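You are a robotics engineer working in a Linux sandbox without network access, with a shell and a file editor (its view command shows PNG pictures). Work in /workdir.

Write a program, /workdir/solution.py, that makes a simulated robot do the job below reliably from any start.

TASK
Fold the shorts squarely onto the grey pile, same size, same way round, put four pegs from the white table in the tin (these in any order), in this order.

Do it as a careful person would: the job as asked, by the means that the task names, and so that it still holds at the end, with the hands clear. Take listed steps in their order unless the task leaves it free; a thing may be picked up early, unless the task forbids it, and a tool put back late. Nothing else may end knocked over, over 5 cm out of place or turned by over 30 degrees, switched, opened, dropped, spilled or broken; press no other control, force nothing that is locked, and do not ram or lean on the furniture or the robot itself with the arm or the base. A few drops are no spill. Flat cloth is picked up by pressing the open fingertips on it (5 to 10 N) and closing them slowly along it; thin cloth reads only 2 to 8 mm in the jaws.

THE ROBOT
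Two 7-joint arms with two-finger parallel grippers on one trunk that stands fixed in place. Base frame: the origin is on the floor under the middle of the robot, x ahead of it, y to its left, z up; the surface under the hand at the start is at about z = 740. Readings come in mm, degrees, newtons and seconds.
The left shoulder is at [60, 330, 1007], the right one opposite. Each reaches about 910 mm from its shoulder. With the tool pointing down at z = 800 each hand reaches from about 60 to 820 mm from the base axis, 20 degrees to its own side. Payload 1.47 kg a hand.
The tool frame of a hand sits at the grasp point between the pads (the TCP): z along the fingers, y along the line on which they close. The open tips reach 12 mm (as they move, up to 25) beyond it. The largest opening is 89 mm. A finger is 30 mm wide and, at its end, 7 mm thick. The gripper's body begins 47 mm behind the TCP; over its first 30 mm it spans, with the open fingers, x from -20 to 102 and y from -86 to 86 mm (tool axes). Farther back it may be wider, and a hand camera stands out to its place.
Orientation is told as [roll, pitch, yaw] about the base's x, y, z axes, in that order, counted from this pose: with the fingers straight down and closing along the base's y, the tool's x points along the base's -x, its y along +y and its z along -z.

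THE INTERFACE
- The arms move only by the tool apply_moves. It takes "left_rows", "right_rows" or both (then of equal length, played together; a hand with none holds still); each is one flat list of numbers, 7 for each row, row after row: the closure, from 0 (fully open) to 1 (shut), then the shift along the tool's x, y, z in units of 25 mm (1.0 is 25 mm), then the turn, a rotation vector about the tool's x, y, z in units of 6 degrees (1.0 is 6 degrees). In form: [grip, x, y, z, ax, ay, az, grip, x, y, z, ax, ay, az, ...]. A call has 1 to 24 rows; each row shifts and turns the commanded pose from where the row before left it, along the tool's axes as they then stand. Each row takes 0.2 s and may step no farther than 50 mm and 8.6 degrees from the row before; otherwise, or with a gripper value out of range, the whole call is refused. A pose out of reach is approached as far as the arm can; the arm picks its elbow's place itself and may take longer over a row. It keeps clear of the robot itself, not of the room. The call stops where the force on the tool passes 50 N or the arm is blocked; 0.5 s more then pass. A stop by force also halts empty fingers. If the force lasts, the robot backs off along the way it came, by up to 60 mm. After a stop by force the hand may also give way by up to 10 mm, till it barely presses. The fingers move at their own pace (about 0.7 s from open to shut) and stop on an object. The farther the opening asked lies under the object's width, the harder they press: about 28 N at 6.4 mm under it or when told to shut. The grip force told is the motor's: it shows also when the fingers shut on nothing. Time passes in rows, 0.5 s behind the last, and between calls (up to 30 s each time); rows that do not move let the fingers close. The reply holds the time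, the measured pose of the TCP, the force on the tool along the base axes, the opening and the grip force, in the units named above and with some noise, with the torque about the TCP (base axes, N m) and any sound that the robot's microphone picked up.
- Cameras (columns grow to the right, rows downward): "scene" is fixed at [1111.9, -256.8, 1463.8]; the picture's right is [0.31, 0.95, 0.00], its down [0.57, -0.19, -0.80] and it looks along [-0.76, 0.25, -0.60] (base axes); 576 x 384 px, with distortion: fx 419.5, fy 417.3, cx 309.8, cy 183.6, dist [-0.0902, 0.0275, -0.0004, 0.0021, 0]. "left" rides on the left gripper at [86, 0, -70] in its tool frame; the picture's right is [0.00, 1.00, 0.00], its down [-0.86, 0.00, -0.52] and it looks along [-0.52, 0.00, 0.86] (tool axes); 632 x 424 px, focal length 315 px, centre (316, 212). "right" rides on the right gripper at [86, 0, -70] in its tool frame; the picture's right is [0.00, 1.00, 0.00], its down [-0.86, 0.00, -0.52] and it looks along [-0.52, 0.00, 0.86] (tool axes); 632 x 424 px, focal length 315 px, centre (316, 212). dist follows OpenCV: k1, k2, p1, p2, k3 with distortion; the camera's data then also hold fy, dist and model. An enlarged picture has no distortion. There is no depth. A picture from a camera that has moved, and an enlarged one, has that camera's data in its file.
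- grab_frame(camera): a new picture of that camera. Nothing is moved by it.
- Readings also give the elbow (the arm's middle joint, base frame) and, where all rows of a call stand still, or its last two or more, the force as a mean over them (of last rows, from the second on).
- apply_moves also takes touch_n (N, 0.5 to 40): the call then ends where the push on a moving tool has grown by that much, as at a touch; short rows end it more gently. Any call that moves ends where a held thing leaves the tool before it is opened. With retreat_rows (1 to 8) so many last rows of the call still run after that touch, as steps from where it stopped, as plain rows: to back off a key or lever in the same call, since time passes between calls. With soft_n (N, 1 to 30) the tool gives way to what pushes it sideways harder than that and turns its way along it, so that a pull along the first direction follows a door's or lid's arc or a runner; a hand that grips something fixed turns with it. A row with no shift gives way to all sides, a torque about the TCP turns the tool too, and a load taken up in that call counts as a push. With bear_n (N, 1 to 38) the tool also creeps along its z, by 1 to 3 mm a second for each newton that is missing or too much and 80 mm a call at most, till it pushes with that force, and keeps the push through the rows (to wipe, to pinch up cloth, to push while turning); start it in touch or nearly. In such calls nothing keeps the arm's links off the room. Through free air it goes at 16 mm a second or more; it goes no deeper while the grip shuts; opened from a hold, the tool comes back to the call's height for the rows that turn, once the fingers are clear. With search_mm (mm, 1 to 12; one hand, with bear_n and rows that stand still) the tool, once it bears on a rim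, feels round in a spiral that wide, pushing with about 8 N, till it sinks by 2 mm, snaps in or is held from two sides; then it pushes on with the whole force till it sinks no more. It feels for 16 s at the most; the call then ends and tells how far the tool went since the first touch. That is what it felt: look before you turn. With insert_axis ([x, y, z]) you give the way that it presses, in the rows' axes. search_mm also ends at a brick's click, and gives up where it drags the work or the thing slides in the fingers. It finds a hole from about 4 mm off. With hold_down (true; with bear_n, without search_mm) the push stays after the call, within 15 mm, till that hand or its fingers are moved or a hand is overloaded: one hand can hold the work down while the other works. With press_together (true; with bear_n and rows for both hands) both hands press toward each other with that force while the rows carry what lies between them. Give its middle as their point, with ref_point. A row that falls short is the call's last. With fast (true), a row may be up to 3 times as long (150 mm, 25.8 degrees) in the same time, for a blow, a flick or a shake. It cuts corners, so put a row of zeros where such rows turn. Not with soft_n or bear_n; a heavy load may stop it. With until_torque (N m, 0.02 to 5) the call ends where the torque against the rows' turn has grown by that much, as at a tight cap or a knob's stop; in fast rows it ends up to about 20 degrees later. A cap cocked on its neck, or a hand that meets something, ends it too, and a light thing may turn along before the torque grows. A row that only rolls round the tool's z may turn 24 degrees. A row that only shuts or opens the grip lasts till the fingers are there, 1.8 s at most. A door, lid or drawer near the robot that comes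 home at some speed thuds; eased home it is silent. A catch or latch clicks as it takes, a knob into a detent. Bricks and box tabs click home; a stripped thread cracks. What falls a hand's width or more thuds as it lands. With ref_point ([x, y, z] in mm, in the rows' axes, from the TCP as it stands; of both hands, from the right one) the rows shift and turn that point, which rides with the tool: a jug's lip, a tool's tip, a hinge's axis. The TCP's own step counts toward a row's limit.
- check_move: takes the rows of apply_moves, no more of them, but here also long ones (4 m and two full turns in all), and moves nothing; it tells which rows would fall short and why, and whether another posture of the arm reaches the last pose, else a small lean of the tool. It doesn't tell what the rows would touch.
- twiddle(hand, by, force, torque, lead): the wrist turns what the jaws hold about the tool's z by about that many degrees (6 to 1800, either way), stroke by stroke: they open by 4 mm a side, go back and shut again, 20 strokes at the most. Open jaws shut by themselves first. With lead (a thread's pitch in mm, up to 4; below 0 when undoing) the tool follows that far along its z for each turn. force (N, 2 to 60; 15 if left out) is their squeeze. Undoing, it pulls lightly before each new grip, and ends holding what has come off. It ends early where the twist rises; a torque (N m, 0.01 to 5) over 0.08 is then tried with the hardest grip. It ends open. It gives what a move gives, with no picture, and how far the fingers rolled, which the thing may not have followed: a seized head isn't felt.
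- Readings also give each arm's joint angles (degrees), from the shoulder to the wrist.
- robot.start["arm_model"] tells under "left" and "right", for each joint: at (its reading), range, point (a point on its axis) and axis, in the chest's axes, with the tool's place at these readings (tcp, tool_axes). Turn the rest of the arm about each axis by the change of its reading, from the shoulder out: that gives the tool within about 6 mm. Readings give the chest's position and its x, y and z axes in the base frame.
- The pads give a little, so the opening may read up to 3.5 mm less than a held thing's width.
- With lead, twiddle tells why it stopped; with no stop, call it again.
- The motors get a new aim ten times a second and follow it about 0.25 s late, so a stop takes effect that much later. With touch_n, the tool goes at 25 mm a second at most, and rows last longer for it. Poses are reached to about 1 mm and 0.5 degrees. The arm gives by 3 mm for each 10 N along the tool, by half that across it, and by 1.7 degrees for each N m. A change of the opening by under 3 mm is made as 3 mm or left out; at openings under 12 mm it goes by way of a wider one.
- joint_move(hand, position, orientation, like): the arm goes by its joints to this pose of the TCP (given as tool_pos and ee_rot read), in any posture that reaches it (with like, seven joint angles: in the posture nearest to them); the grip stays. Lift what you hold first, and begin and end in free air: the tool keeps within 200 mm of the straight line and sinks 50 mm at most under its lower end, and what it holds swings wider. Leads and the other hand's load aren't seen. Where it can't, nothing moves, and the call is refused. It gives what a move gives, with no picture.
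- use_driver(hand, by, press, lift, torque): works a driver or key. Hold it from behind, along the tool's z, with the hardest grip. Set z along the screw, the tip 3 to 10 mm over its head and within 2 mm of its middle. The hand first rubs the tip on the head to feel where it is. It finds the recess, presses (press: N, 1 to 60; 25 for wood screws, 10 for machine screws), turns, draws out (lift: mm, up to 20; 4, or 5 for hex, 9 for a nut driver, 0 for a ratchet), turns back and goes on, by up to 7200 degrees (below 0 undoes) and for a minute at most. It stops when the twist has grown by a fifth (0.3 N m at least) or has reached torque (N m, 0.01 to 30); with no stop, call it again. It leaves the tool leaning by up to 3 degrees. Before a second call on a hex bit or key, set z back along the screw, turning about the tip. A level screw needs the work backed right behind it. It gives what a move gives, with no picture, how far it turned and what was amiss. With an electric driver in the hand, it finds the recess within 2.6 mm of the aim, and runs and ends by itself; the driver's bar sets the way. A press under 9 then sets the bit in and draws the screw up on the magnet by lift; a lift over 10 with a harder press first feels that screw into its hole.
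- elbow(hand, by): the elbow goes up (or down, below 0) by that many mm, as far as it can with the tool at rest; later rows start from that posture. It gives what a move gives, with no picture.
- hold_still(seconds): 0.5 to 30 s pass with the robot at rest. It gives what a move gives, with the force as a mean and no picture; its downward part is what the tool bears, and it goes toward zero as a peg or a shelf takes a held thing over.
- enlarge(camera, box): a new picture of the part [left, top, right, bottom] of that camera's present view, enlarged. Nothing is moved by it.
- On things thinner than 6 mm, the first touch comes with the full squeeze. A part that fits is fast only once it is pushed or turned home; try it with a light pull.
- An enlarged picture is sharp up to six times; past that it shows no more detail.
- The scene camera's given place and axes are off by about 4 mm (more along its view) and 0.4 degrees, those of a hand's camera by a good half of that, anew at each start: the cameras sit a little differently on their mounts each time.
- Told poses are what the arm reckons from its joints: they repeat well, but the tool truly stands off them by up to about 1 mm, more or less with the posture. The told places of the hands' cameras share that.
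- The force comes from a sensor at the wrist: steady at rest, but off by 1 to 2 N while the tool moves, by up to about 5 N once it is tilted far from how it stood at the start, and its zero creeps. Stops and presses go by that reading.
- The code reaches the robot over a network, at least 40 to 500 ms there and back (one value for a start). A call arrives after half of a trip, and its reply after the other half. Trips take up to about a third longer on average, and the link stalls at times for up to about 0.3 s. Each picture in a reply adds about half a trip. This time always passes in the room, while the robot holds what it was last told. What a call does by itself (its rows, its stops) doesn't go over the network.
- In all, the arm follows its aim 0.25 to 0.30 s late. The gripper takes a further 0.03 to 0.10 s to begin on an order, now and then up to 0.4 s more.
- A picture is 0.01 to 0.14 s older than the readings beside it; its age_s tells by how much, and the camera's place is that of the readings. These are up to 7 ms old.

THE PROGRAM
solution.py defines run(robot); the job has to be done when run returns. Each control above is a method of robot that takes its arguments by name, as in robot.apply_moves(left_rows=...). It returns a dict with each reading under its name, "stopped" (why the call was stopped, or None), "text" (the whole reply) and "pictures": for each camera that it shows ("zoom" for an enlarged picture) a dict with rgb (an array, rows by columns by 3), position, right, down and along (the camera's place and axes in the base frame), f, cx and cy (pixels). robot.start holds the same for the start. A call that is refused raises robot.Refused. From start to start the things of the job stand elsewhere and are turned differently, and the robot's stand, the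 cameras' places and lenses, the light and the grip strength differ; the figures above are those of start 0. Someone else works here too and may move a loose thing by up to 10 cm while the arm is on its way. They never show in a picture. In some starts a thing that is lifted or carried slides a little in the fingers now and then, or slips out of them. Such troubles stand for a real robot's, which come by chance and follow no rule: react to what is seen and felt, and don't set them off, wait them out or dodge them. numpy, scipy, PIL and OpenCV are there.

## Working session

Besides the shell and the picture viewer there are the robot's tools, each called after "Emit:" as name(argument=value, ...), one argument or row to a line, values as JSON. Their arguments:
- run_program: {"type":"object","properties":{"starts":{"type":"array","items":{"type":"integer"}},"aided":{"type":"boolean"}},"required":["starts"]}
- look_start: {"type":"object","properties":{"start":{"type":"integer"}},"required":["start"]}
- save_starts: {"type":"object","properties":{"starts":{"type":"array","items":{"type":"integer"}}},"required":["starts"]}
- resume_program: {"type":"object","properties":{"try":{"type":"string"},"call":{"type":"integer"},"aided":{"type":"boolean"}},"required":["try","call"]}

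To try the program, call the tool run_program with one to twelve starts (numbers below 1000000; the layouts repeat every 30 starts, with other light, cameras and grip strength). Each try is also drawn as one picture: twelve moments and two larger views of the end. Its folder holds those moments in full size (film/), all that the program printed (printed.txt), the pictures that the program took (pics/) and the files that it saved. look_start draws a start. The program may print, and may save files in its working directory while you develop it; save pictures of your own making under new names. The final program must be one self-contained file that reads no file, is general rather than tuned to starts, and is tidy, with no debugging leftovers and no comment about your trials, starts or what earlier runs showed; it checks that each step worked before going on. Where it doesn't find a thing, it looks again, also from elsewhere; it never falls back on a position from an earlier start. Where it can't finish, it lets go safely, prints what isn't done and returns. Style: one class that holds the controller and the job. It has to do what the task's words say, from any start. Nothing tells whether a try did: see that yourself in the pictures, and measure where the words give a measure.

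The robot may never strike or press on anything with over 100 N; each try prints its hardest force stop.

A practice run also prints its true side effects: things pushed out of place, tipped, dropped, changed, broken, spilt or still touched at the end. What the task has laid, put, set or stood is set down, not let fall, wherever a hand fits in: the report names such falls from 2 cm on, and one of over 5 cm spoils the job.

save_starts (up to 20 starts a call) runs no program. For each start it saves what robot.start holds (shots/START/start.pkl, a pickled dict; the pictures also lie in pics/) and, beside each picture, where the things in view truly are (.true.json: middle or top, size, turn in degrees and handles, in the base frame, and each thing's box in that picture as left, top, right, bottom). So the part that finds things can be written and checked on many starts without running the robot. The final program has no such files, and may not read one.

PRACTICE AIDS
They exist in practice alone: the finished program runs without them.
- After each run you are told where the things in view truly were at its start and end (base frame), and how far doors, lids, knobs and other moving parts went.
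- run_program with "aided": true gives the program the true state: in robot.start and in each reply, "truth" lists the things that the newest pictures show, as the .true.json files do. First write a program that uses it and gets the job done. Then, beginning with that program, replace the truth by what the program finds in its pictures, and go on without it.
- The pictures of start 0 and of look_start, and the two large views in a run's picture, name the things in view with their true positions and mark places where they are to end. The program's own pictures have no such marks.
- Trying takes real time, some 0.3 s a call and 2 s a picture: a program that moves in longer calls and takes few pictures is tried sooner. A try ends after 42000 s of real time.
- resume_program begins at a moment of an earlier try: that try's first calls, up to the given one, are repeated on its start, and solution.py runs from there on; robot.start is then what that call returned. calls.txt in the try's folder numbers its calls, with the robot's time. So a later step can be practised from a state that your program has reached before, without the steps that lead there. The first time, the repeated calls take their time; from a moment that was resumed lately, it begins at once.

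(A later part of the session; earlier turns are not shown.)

View /workdir/tmp/a.png

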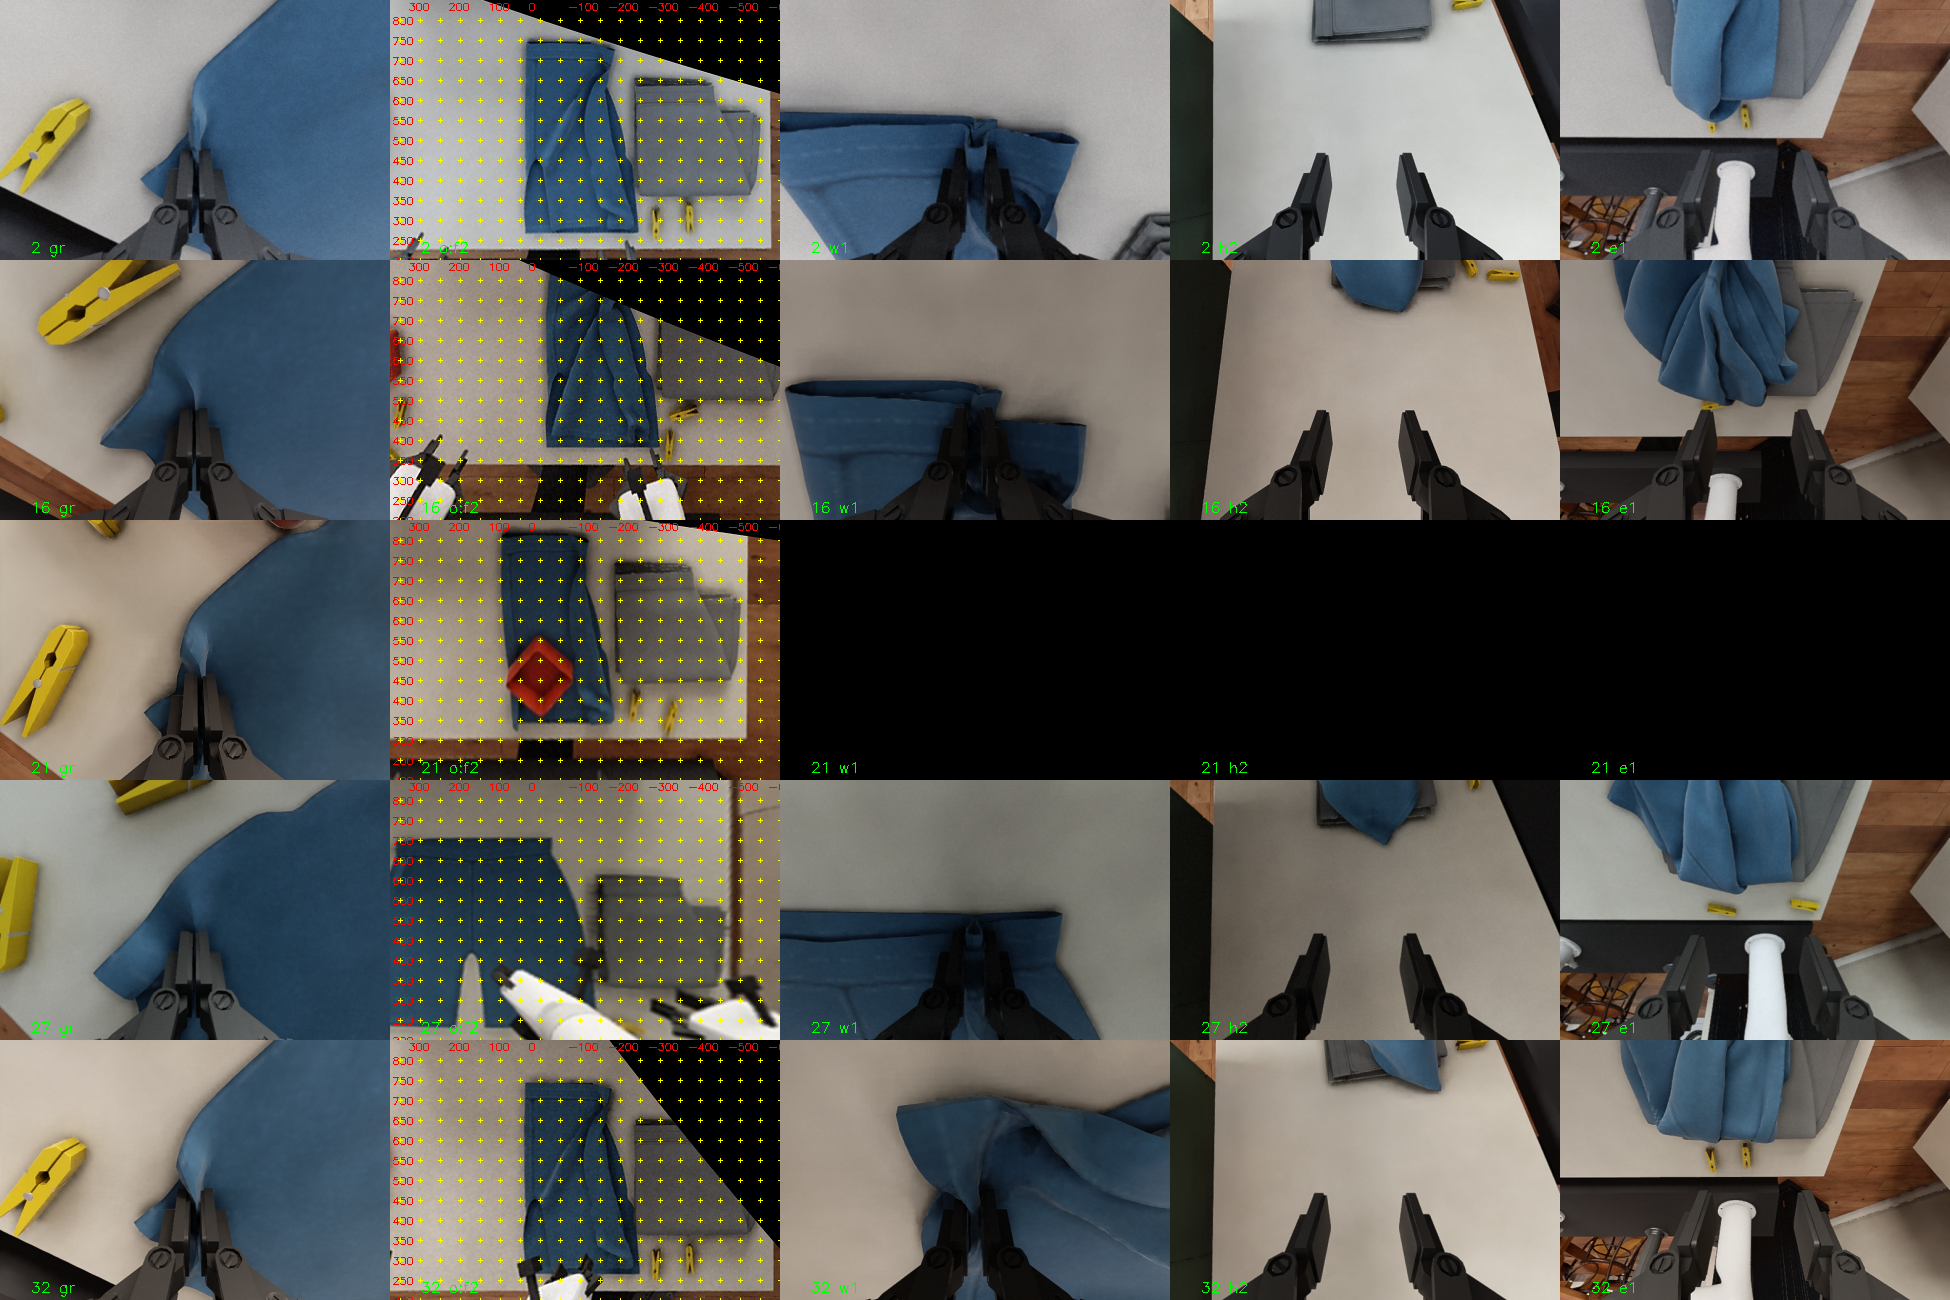

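```bash
cd /workdir; python3 dev/show.py 006 f1 f2 h1 h3 e3 w0 only=2,32 h=400 cols=3
```

```text
(no output)
```

View /workdir/tmp/a.png

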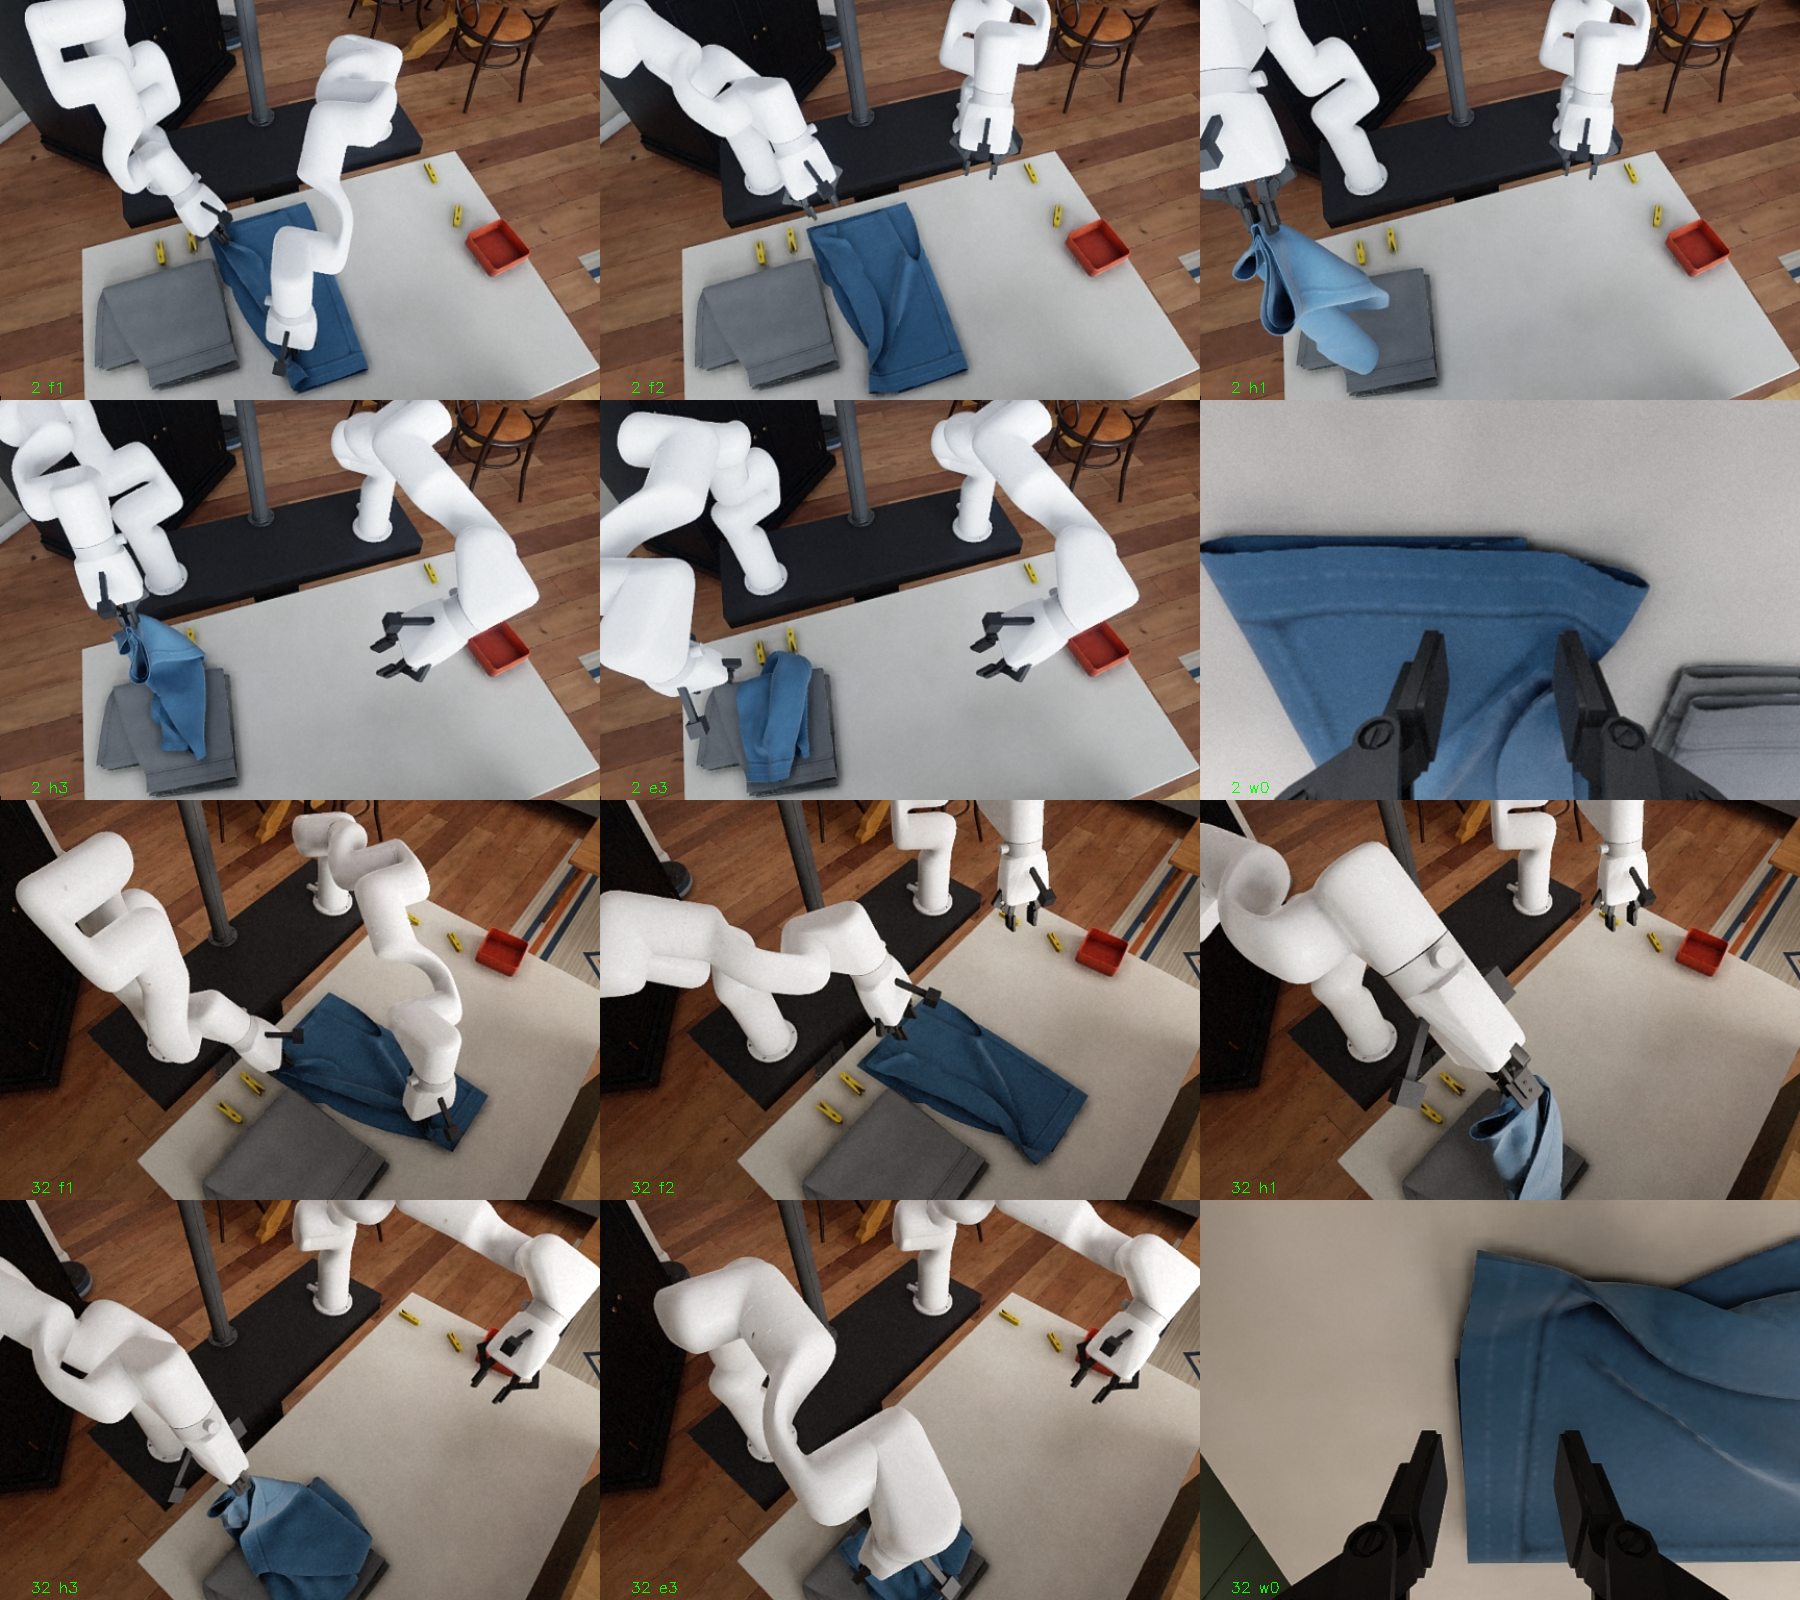

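```bash
cd /workdir; head -12 runs/006_start27/log.txt | cut -c1-420; head -13 runs/006_start21/log.txt | cut -c1-300;  grep "flip" runs/006_start16/log.txt | cut -c1-300
```

```text
27 {'mode': 'perp', 'gap': 60}
tilts {'left': 0, 'right': 32} {'left': 0, 'right': 30}
[1] jm t=4.5  | l tip=[619 357 793] f=[0.1, -0.1, -0.3] gap=88.7 gf=0.0 q=[ 21  30 -27 105  18  48 -39]
REFUSED right [268.50584027 446.04000735 820.56023357] it found no way there; nothing moved
[3] down t=9.7  | l tip=[619 357 747] f=[0.0, 0.1, 0.2] gap=44.1 gf=0.0 q=[ 19  35 -24 106  20  43 -41] | r tip=[279 428 759] f=[-0.5, 0.0, 0.2] gap=44.7 gf=0.1 q=[ 91  65 -24  62   3  31  36] !! right hand out of reach, approached as far as the arm can: row 19 (row 19: the arm would meet the other arm; short by 25.0 mm and 7.0 degrees)
[4] bear t=11.2  | l tip=[620 357 741] f=[-3.2, -0.2, 8.8] gap=44.4 gf=0.6 q=[ 19  36 -24 106  20  42 -41] | r tip=[284 432 748] f=[-0.4, 0.0, -0.2] gap=44.7 gf=0.2 q=[ 90  68 -24  58   3  31  36]
[5] close t=13.7  | l tip=[613 341 742] f=[0.6, 1.6, 5.9] gap=6.1 gf=4.4 q=[ 21  34 -24 108  20  41 -39] | r tip=[299 425 744] f=[-2.5, 0.1, 7.3] gap=2.0 gf=22.9 q=[ 88  66 -23  62   3  28  34]
[8] flip t=15.4  | l tip=[608 322 786] f=[-0.6, 0.4, -0.5] gap=5.2 gf=2.3 q=[ 23  27 -24 112  19  42 -38] | r tip=[287 413 800] f=[0.7, -0.1, -0.1] gap=2.0 gf=22.7 q=[ 93  59 -27  66   3  34  41] !! right hand out of reach, approached as far as the arm can: row 3 (row 3: the arm would meet the other arm; short by 13.0 mm and 0.0 degrees)
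    f1 own_corners=[[243, 452, 761], [225, -143, 745], [705, -26, 745], [662, 349, 766]] neck=[706, 173, 742] top_z=806
    tin [534.0, 558.0, 762.0] 92.0 0
[10] open t=17.1  | l tip=[608 315 801] f=[0.2, -0.1, 0.0] gap=45.2 gf=0.0 q=[ 24  25 -24 112  18  43 -36] | r tip=[286 411 804] f=[-0.2, 0.0, -0.4] gap=44.7 gf=0.0 q=[ 94  58 -27  68   3  34  41] !! right hand out of reach, approached as far as the arm can: row 2 (row 2: the arm would meet the other arm; short by 12.0 mm and 0.0 degrees)
[11]  t=21.2  | l tip=[ 375  270 1001] f=[0.6, 0.2, -0.3] gap=45.2 gf=0.0 q=[ 25 -49 -15 151  -7  58 -14] | r tip=[324 -80 950] f=[-0.3, 0.5, 0.0] gap=44.7 gf=0.0 q=[ 65 -36 -16 151 -26  48  45]
21 {}
tilts {'left': 0, 'right': 26} {'left': 14, 'right': 30}
[1] jm t=4.3  | l tip=[719 306 792] f=[-0.1, 0.2, -0.2] gap=88.8 gf=0.0 q=[  2  47   1  74  -1  60 -22]
[2] jm t=8.7  | r tip=[371 399 794] f=[0.4, -0.4, -0.3] gap=88.8 gf=0.0 q=[ 72  63  -6  52 -12  43  38]
[3] down t=9.7  | l tip=[719 307 747] f=[-0.2, 0.3, -0.1] gap=45.1 gf=0.0 q=[  2  50   1  75  -1  55 -22] | r tip=[371 398 747] f=[0.2, -0.6, -0.1] gap=45.1 gf=0.0 q=[ 72  67  -6  53 -12  38  40]
[4] bear t=11.2  | l tip=[721 307 741] f=[-2.1, 0.2, 7.5] gap=45.6 gf=1.0 q=[  1  51   1  75  -1  54 -23] | r tip=[375 402 742] f=[-1.2, -1.5, 4.7] gap=45.6 gf=0.9 q=[ 72  70  -6  49 -12  39  39]
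[5] close t=13.6  | l tip=[714 292 742] f=[0.8, 1.8, 6.1] gap=4.0 gf=22.7 q=[  3  50   1  78  -1  52 -21] | r tip=[387 390 742] f=[-0.9, 0.6, 7.2] gap=3.1 gf=22.9 q=[ 71  67  -6  55 -12  36  38]
[8] flip t=19.3  | l tip=[706 -60 755] f=[-3.4, -1.3, 2.1] gap=4.0 gf=23.1 q=[29 64  4 52 -4 50  3] | r tip=[ 386 -154  755] f=[3.3, 0.8, 0.8] gap=3.1 gf=23.4 q=[ 66  11 -55 167 -46 -30  22]
    f1 own_corners=[[360, -128, 750], [327, -191, 742], [804, -75, 744], [774, -39, 764]] neck=[805, 67, 762] top_z=782
    tin [474.0, -9.0, 771.0] -41.0 1
[10] open t=22.3  | l tip=[707 -75 842] f=[0.4, 0.1, 0.3] gap=44.4 gf=0.0 q=[30 64  4 39 -4 64  3] | r tip=[ 385 -169  844] f=[0.1, -0.2, -0.3] gap=44.9 gf=0.0 q=[ 51 -28 -39 170 -34   7   4]
[11]  t=25.9  | l tip=[474 219 999] f=[0.3, 0.0, 0.6] gap=44.4 gf=0.1 q=[ 14 -23  -1 136   7  48 -21] | r tip=[ 425 -130  950] f=[0.3, -0.3, -0.5] gap=44.9 gf=0.0 q=[ 53 -25 -22 144 -21  41  25]
    f2 own_corners=[[339, -132, 751], [326, -190, 742], [804, -75, 742], [795, -125, 766]] neck=[804, 67, 762] top_z=774
[8] flip t=21.2  | l tip=[ 758 -160  754] f=[-0.2, -2.3, 3.0] gap=4.0 gf=27.9 q=[ 22  77  28  48 -61  20  40] | r tip=[ 436 -255  756] f=[1.4, 0.2, 1.2] gap=2.1 gf=28.5 q=[ 103  -21 -102  166    2  -13  -47]
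```

```bash
cd /workdir; ls; ls dev runs | head -100; cat dev/base.py
```

```text
dev
pics
runs
shots
solution.py
start0
tmp
dev:
base.py
e1.py
e2.py
e3.py
e4.py
kin.py
mk.py
show.py
vis.py

runs:
003_start2
004_start14
005_start2
005_start32
005_start62
006_start13
006_start14
006_start16
006_start2
006_start21
006_start27
006_start32
006_start39
006_start9
import math, pickle, time, json
import cv2
import numpy as np
from scipy.spatial.transform import Rotation as Rot

R0 = np.diag([-1.0, 1.0, -1.0])
SH = {'left': np.array([60., 330, 1007]), 'right': np.array([60., -330, 1007])}
def rot(roll=0, pitch=0, yaw=0):
    return Rot.from_euler('xyz', [roll, pitch, yaw], degrees=True).as_matrix() @ R0
def aim(az, tilt=0, spin=0):
    """tool leaning toward azimuth az by tilt, camera on that side, then spun about its own axis (ccw from above)"""
    return Rot.from_euler('zyz', [180+spin, -tilt, az], degrees=True).as_matrix() @ R0
def rpy(R): return [float(v) for v in Rot.from_matrix(R @ R0).as_euler('xyz', degrees=True)]
def G(gap): return 1-gap/89
def unit(az): return np.array([math.cos(math.radians(az)), math.sin(math.radians(az)), 0])
def tipoff(R):
    return 25*R[:,2] - 12*np.clip(R[2,0]/0.17,-1,1)*R[:,0]
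def at(tip, R, g=None): return (np.array(tip,float)-tipoff(R), R, g)
def W(a): return float(np.interp(a,[0,155,180,230,280,330,380,430,480],[316,301,290,280,269,252,230,202,197]))

class Arm:
    def __init__(s,start,h):
        m=start['arm_model'][h]; c=np.array(start['chest position']); s.h=h
        s.q0=np.array(m['at']); s.rng=np.array(m['range']); s.pt=np.array(m['point'])+c; s.ax=np.array(m['axis']); s.ax/=np.linalg.norm(s.ax,axis=1)[:,None]
        s.tcp=np.array(m['tcp'])+c; s.R=np.array(m['tool_axes']).T
    def fk(s,q):
        R=np.eye(3); t=np.zeros(3); P=[];A=[]
        for i in range(7):
            p=R@s.pt[i]+t; a=R@s.ax[i]; P.append(p);A.append(a)
            Q=Rot.from_rotvec(a*np.radians(q[i]-s.q0[i])).as_matrix(); R=Q@R; t=Q@(t-p)+p
        return R@s.tcp+t, R@s.R, np.array(P), np.array(A)
def like(h,p,R):
    d=np.array(p)-SH[h]; az=math.degrees(math.atan2(d[1],d[0])); sg=1 if h=='right' else -1
    x=R[:,0]-R[:,2]*0; z=R[:,2]
    k=np.cross(z,[0,0,-1.]); n=np.linalg.norm(k)
    if n>1e-6: x=Rot.from_rotvec(k/n*math.acos(np.clip(-z[2],-1,1))).apply(x)
    sp=(math.degrees(math.atan2(x[1],x[0]))-az+180)%360-180
    return [sg*az,25,0,90,0,75,-sg*sp]
def need_tilt(h,tip,az,margin=15,spin=0,lo=0):
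    for t in range(lo,86,2):
        p,R,_=at(tip,aim(az,t,spin))
        c=p-247*R[:,2]; z=R[:,2]; d=SH[h]-c; d-=z*(d@z); w=c+76*d/np.linalg.norm(d)
        if np.linalg.norm(w-SH[h])<649-margin: return t
    return 85

class Base:
    def __init__(s, robot):
        s.r = robot
        s.last = robot.start
        s.grip = {h: 0.0 if s.last[h+'_finger_gap']>80 else (1.0 if s.last[h+'_finger_gap']<12 else 1-s.last[h+'_finger_gap']/89) for h in ('left','right')}
        s.n = 0
        s.f = open('log.txt','w')
    def log(s,*a): print(*a,file=s.f,flush=True)
    def pos(s, h): return np.array(s.last[h+'_tool_pos'], float)
    def ori(s, h): return rot(*s.last[h+'_ee_rot'])
    def tip(s,h): return s.pos(h)+tipoff(s.ori(h))
    def say(s, tag, hands):
        l = s.last
        s.log(f"[{s.n}] {tag} t={l['time']:.1f}", l['stopped'] or '', *[f"| {h[0]} tip={np.round(s.tip(h)).astype(int)} f={l[h+'_ft_force']} gap={l[h+'_finger_gap']} gf={l[h+'_grip_force']} q={np.round(l[h+'_joint angles']).astype(int)}" for h in hands], *[f'!! {k}: {v}' for k,v in l.items() if 'reach' in k or 'sound' in k or 'heard' in k])
    def call(s, name, **kw):
        r = getattr(s.r, name)(**kw)
        s.n += 1
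        if 'left_tool_pos' in r: s.last = r
        return r
    def jm(s,h,p,R,g=None,tag='jm'):
        try: s.call('joint_move',hand=h,position=[float(v) for v in p],orientation=rpy(R),like=like(h,p,R))
        except s.r.Refused as e: s.n+=1; s.log('REFUSED',h,p,e); return False
        s.say(tag,[h]); return True
    def rows(s, h, way):
        p, R = s.pos(h), s.ori(h)
        out = []
        for q, Q, g in way:
            d = R.T @ (q - p) / 25
            w = Rot.from_matrix(R.T @ Q).as_rotvec(degrees=True) / 6
            out += [float(np.clip(g,0,1)), *map(float, d), *map(float, w)]
            p, R = q, Q
        return out
    def go(s, *keys, step=40, turn=7.5, tag='', **kw):
        hands = [h for h in ('left','right') if any(h in k for k in keys)]
        cur = {h: (s.pos(h), s.ori(h), s.grip[h]) for h in hands}
        ways = {h: [] for h in hands}
        for k in keys:
            tg = {}
            n = k.get('n', 1)
            for h in hands:
                p, R, g = (list(k.get(h, (None,)))+[None]*3)[:3]
                p0, Q0, g0 = cur[h]
                tg[h] = (p0 if p is None else np.array(p, float), Q0 if R is None else R, g0 if g is None else g)
                n = max(n, math.ceil(np.linalg.norm(tg[h][0]-p0)/step), math.ceil(np.degrees(Rot.from_matrix(Q0.T@tg[h][1]).magnitude())/turn))
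            for h in hands:
                p0, Q0, g0 = cur[h]; p, R, g = tg[h]
                w = Rot.from_matrix(Q0.T@R).as_rotvec()
                for i in range(1, n+1):
                    a = i/n
                    ways[h].append((p0+(p-p0)*a, Q0@Rot.from_rotvec(w*a).as_matrix(), g0+(g-g0)*a))
                cur[h] = tg[h]
        rows = {h: s.rows(h, w) for h, w in ways.items()}
        n = len(ways[hands[0]])
        for i in range(0, n, 24):
            r = s.call('apply_moves', **{h+'_rows': rows[h][7*i:7*i+168] for h in hands}, **kw)
            for h, w in ways.items(): s.grip[h] = w[i:i+24][-1][2]
            s.say(tag,hands)
            if r['stopped'] or any('reach' in k for k in r): break
        return r
    def pic(s, cam, name):
        r = s.call('grab_frame', camera=cam)
        p = r['pictures'][cam]
        pickle.dump((p, r.get('truth')), open(name+'.pkl', 'wb'))
        if r.get('truth'):
            for S in r['truth']:
                if S['name']=='blue shorts' and cam=='scene': s.log('   ',name,*[f'{k}={np.array(S[k]).astype(int).tolist()}' for k in ('own_corners','neck','top_z')])
                if S['name']=='tin' and cam=='scene': s.log('    tin',S['centre'],S['yaw'],S['tilt'])
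        return r
def named(t,n): return [x for x in t if x['name']==n]
```

```bash
cd /workdir; cat dev/e4.py; cat dev/mk.py; cat dev/kin.py; cat dev/vis.py; cat dev/show.py; cat tmp/summ.py
```

```text
def pinch(b, specs, gap=45, force=7):
    """specs: hand -> (inner fingertip place on the cloth, R, outward unit vector)"""
    b.go({h:at(np.array(p)+u*gap/2+[0,0,4],R,G(gap)) for h,(p,R,u) in specs.items()},tag='down')
    b.go({**{h:(None,) for h in specs},'n':4}, bear_n=force, tag='bear')
    b.go({**{h:(b.pos(h)-u*(gap/2-3),None,1.0) for h,(p,R,u) in specs.items()},'n':8},{**{h:(None,) for h in specs},'n':1}, bear_n=force, tag='close')

def free_tin(b,tin,xh,yc,mode):
    c=np.array(tin['centre'])
    p=np.array([c[0]-57,c[1]-15,762]); R=aim(0,0,90)
    b.jm('left',*at(p+[0,0,70],R))
    hold=np.array([xh+120,yc+90,743]); d=hold-SH['right']; az=math.degrees(math.atan2(d[1],d[0])); RR=aim(az,need_tilt('right',hold,az))
    b.jm('right',*at(hold+[0,0,40],RR))
    b.go({'left':at(p+[0,0,40],R,G(30)),'right':at(hold+[0,0,20],RR,G(45))},{'left':at(p,R,G(30)),'right':at(hold+[0,0,4],RR)})
    b.go({'left':(None,None,1.0)},tag='grip tin')
    b.go({'right':(None,),'n':5},bear_n=12,hold_down=True,tag='hold')
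    b.pic('left','t0')
    for k in range(3):
        b.go({'left':(b.pos('left')+np.array(mode)/3,),'n':2},tag='pull')
    b.pic('left','t1'); b.pic('scene','t2')
    b.go({'left':(b.pos('left')-[0,0,mode[2]],),'n':2},{'left':(None,None,G(30))},tag='open')
    b.go({'left':(b.pos('left')+[0,0,80],),'right':(b.pos('right')+[0,0,60],)})

def fold1(b,xh,yc,v):
    aF,aN=v.get('aF',400),v.get('aN',50)
    wF,wN=W(aF)-52,W(aN)-50
    P={'left':np.array([xh+aF-15,yc+wF,743]),'right':np.array([xh+aN+10,yc+wN,743])}
    AZ={'left':-25,'right':v.get('azN',40)}
    U={'left':unit(AZ['left']+90),'right':unit(AZ['right']+90)}
    T0={h:need_tilt(h,P[h]+U[h]*22,AZ[h]) for h in P}
    over=v.get('over',10)
    E={h:np.array([P[h][0],2*yc-P[h][1]-over,757]) for h in P}
    T1={'left':need_tilt('left',E['left'],-30,20),'right':30}
    AZ1={'left':-30,'right':40}
    b.log('tilts',T0,T1)
    b.jm('left',*at(P['left']+U['left']*22+[0,0,50],aim(AZ['left'],T0['left'])))
    b.jm('right',*at(P['right']+U['right']*22+[0,0,50],aim(AZ['right'],T0['right'])))
    pinch(b,{h:(P[h],aim(AZ[h],T0[h]),U[h]) for h in P})
    b.pic('left','gl'); b.pic('right','gr')
    def arc(h,t):
        s=(1-math.cos(t))/2; w=P[h][1]-yc
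        p=P[h]+(E[h]-P[h])*s+[0,0,0.75*w*math.sin(t)]
        az=AZ[h]+(AZ1[h]-AZ[h])*s
        k=min(1,t/2.2)
        return at(p,aim(az,T0[h]+(T1[h]-T0[h])*k+(12*math.sin(t) if h=='left' else 0)))
    b.go(*[{h:arc(h,t) for h in P} for t in np.radians(np.arange(7.5,181,7.5))],step=48,turn=8.4, tag='flip')
    b.pic('scene','f1')
    b.go({h:(None,None,G(45)) for h in P},{h:(b.pos(h)+[0,-15,30],) for h in P},{h:(b.pos(h)+[0,-15,90],) for h in P},step=30,tag='open')
    b.go({'left':at([xh+150,yc+100,1000],aim(-30,20)),'right':at([xh+100,yc-250,950],aim(20,20))})
    return b.pic('scene','f2')

def drape(b,S,pile,v):
    own=np.array(S['own_corners']); xw=(own[2,0]+own[3,0])/2; ye=S['neck'][1]
    off=v.get('off',120); gap=v.get('gap',50); m=v['mode']
    if m=='edge': p=np.array([xw-gap+8,ye-off,746]); spin=-90; u=unit(0); L=480-gap+8
    if m=='pleat': p=np.array([xw-gap-10,ye-off,746]); spin=-90; u=unit(0); L=480-gap-10
    if m=='perp': p=np.array([xw-25,ye-off+gap/2,746]); spin=0; u=unit(-90); L=455
    t0=need_tilt('right',p+u*gap/2,0,8,spin) if m=='perp' else 0
    R=aim(0,t0,spin)
    b.jm('right',*at(p+u*gap/2+[0,0,50],R))
    b.pic('right','w0')
    pinch(b,{'right':(p,R,u)},gap,v.get('force',8))
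    b.pic('right','w1')
    tp=b.tip('right'); xh=xw-480
    keys=[]
    for s in np.linspace(0.08,1,14):
        z=(L+70)*s; x=tp[0]-(tp[0]-xh-170)*s**1.5
        keys.append({'right':at([x,tp[1],746+z],aim(0,t0+(45-t0)*s,spin))})
    pc=np.array(pile['centre']); xn=pc[0]-135; xf=pc[0]+135; yg=pc[1]+155-off; zp=774
    xhem=xn+200
    keys.append({'right':at([xhem,yg,zp+L+40],aim(0,45,spin))})
    b.go(*keys[:-1],{'n':1},step=48,tag='lift')
    b.go({**keys[-1],'n':14},{'n':5},tag='over')
    b.pic('scene','h1')
    b.go({'left':at([xhem+50,pc[1]+480,1000],aim(-100,45))},tag='look'); b.pic('left','h2')
    b.go({'right':at([xhem,yg,zp+L+5],aim(0,45,spin))},{'right':at([xn+10,yg,zp+L-190],aim(0,25,spin))},{'right':at([xn+10,yg,zp+L-225],aim(0,20,spin))},step=25,tag='legs')
    b.pic('scene','h3'); b.pic('left','h4')
    end=np.array([xf-(480-L)+5,yg,zp+18]); t1=need_tilt('right',end,0,10,spin)
    b.go({'right':at(end+[-20,0,45],aim(0,t1+4,spin))},{'right':at(end,aim(0,t1,spin))},step=25,tag='waist')
    b.pic('left','h5')
    b.go({'right':(None,None,G(gap))},{'right':(b.pos('right')+[0,0,60],aim(0,t1+10,spin))},{'right':at([pc[0]+20,pc[1],1020],aim(0,-15))},tag='open')
    b.pic('right','e1'); b.pic('left','e2'); b.pic('scene','e3')

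def run(robot):
    b = Base(robot); t0=time.time()
    st,v=VAR[tuple(robot.start['left_tool_pos'][:2])]; b.log(st,v)
    T=robot.start['truth']; S=named(T,'blue shorts')[0]; yc=S['neck'][1]; xh=S['neck'][0]-480
    if 'tin' in v: free_tin(b,named(T,'tin')[0],xh,yc,v['tin'])
    r=fold1(b,xh,yc,v)
    if 'mode' in v:
        pile=max(named(T,'folded grey shorts')+named(r['truth'],'folded grey shorts') or [{'centre':v.get('pile')}],key=lambda p:p['centre'][2])
        drape(b,named(r['truth'],'blue shorts')[0],pile,v)
    print('wall', time.time()-t0)
import pickle,sys
def build(parts,variants):
    V={}
    for s,v in variants.items():
        d=pickle.load(open(f'/workdir/shots/{s}/start.pkl','rb')); V[tuple(d['left_tool_pos'][:2])]=(s,v)
    src=''.join(open('/workdir/dev/'+p).read()+'\n' for p in parts)+'VAR='+repr(V)+'\n'
    compile(src,'solution.py','exec'); open('/workdir/solution.py','w').write(src); print(list(variants))
import numpy as np, pickle
from scipy.spatial.transform import Rotation as Rot
R0 = np.diag([-1.0, 1.0, -1.0])
def rot(roll=0, pitch=0, yaw=0):
    return Rot.from_euler('xyz', [roll, pitch, yaw], degrees=True).as_matrix() @ R0
def rodr(a,t):
    K=np.array([[0,-a[2],a[1]],[a[2],0,-a[0]],[-a[1],a[0],0]])
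    return np.eye(3)+np.sin(t)*K+(1-np.cos(t))*K@K
class Arm:
    def __init__(s,start,h):
        m=start['arm_model'][h]; c=np.array(start['chest position'])
        s.q0=np.array(m['at']); s.rng=np.array(m['range']); s.pt=np.array(m['point'])+c; s.ax=np.array(m['axis']); s.ax/=np.linalg.norm(s.ax,axis=1)[:,None]
        s.tcp=np.array(m['tcp'])+c; s.R=np.array(m['tool_axes']).T
    def fk(s,q):
        R=np.eye(3); t=np.zeros(3); P=[];A=[]
        for i in range(7):
            p=R@s.pt[i]+t; a=R@s.ax[i]; P.append(p);A.append(a)
            Q=rodr(a,np.radians(q[i]-s.q0[i])); R=Q@R; t=Q@(t-p)+p
        return R@s.tcp+t, R@s.R, np.array(P), np.array(A)
    def ik(s,p,R,q,it=60,qn=None):
        q=np.array(q,float)
        for k in range(it):
            x,Q,P,A=s.fk(q)
            e=np.r_[p-x,200*Rot.from_matrix(R@Q.T).as_rotvec()]
            if np.linalg.norm(e)<0.3: break
            J=np.vstack([np.cross(A,x-P).T,200*A.T])
            n=np.linalg.norm(e)
            if n>80: e=e*80/n
            dq=J.T@np.linalg.solve(J@J.T+100*np.eye(6),e)
            q=np.clip(q+np.degrees(dq),s.rng[:,0]+2,s.rng[:,1]-2)
        x,Q,P,A=s.fk(q)
        return q,np.linalg.norm(p-x),np.degrees(Rot.from_matrix(R@Q.T).magnitude())
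import pickle, cv2, numpy as np, json
def loadpic(path):
    p=json.load(open(path[:-4]+'.json'))
    p={k:(np.array(v) if isinstance(v,list) else v) for k,v in p.items()}
    p['rgb']=cv2.cvtColor(cv2.imread(path),cv2.COLOR_BGR2RGB)
    return p
def project(p,P):
    d=P-np.asarray(p['position'])
    z=d@np.asarray(p['along']); x=d@np.asarray(p['right'])/z; y=d@np.asarray(p['down'])/z
    if 'dist' in p and p['dist'] is not None:
        k1,k2,p1,p2,k3=p['dist']; r2=x*x+y*y; k=1+r2*(k1+r2*(k2+r2*k3))
        x,y=x*k+2*p1*x*y+p2*(r2+2*x*x), y*k+p1*(r2+2*y*y)+2*p2*x*y
    return p['cx']+p['f']*x, p['cy']+p.get('fy',p['f'])*y, z
def ortho(p,x0,x1,y0,y1,z,res=1.0,grid=True):
    xs=np.arange(x1,x0,-res); ys=np.arange(y1,y0,-res)
    X,Y=np.meshgrid(xs,ys,indexing='ij')
    u,v,w=project(p,np.stack([X,Y,np.full_like(X,z)],-1))
    u[w<=0]=-1
    im=cv2.remap(p['rgb'],(u-0.5).astype(np.float32),(v-0.5).astype(np.float32),cv2.INTER_CUBIC)
    im=cv2.cvtColor(im,cv2.COLOR_RGB2BGR)
    if grid:
        for x in range(int(np.ceil(x0/50))*50,int(x1),50):
            r=int((x1-x)/res)
            cv2.putText(im,str(x),(2,r+4),0,0.35,(0,0,255),1)
            for y in range(int(np.ceil(y0/50))*50,int(y1),50):
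                c=int((y1-y)/res); cv2.drawMarker(im,(c,r),(0,255,255),cv2.MARKER_CROSS,4)
        for y in range(int(np.ceil(y0/100))*100,int(y1),100):
            cv2.putText(im,str(y),(int((y1-y)/res)-12,10),0,0.35,(0,0,255),1)
    return im
import sys,glob,os,pickle; sys.path.insert(0,'/workdir/dev')
from vis import *
# usage: show.py run_prefix names... ; name 'o:x' = ortho
pre=sys.argv[1]; names=[a for a in sys.argv[2:] if '=' not in a]; opt=dict(a.split('=') for a in sys.argv[2:] if '=' in a)
H=int(opt.get('h',300)); Wd=int(H*1.5)
box=[float(v) for v in opt.get('box','200,850,-600,375').split(',')]
dirs=sorted(glob.glob(f'/workdir/runs/{pre}*'),key=lambda d:int(d.split('start')[-1].split('_')[0]))
if 'only' in opt: dirs=[d for d in dirs if d.split('start')[-1] in opt['only'].split(',')]
rows=[]
for d in dirs:
    row=[]
    for n in names:
        o=n.startswith('o:'); f=f"{d}/{n.split(':')[-1]}.pkl"
        im=np.zeros((H,Wd,3),np.uint8)
        if os.path.exists(f):
            p=pickle.load(open(f,'rb'))[0]
            if o:
                res=max((box[1]-box[0])/H,(box[3]-box[2])/Wd)
                a=ortho(p,*box,float(opt.get('z',750)),res)[:H,:Wd]; im[:a.shape[0],:a.shape[1]]=a
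            else: im=cv2.resize(cv2.cvtColor(p['rgb'],cv2.COLOR_RGB2BGR),(Wd,H),interpolation=cv2.INTER_AREA)
        cv2.putText(im,d.split('start')[-1]+' '+n,(30,H-8),0,0.5,(0,255,0),1)
        row.append(im)
    rows.append(row)
if 'cols' in opt:
    c=int(opt['cols']); al=[i for r in rows for i in r]
    while len(al)%c: al.append(al[0]*0)
    rows=[al[i:i+c] for i in range(0,len(al),c)]
cv2.imwrite('/workdir/tmp/a.png',np.vstack([np.hstack(r) for r in rows]))
import json,pickle,sys
import numpy as np
for s in range(40):
    d=pickle.load(open(f'shots/{s}/start.pkl','rb'))
    th={}
    for c in ['scene','left','right']:
        for t in json.load(open(f'shots/{s}/pics/000_{c}.true.json'))['things']:
            th[(t['name'],tuple(t.get('centre',t.get('top'))))]=t
    print('---',s,'L',d['left_tool_pos'],d['left_ee_rot'],'R',d['right_tool_pos'],d['right_ee_rot'],'chest',d['chest position'], 'cam',d['pictures']['scene']['position'])
    for k,t in sorted(th.items()):
        if 'corners' in t: print('  ',t['name'],t['centre'],t['corners'],t['neck'])
        elif t['name']=='peg': print('   peg',t['centre'],t['yaw'],end=';')
        elif t['name']=='peg tin': print()
        else: print('  ',t['name'],t.get('centre'),t['size'],t['yaw'])
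```

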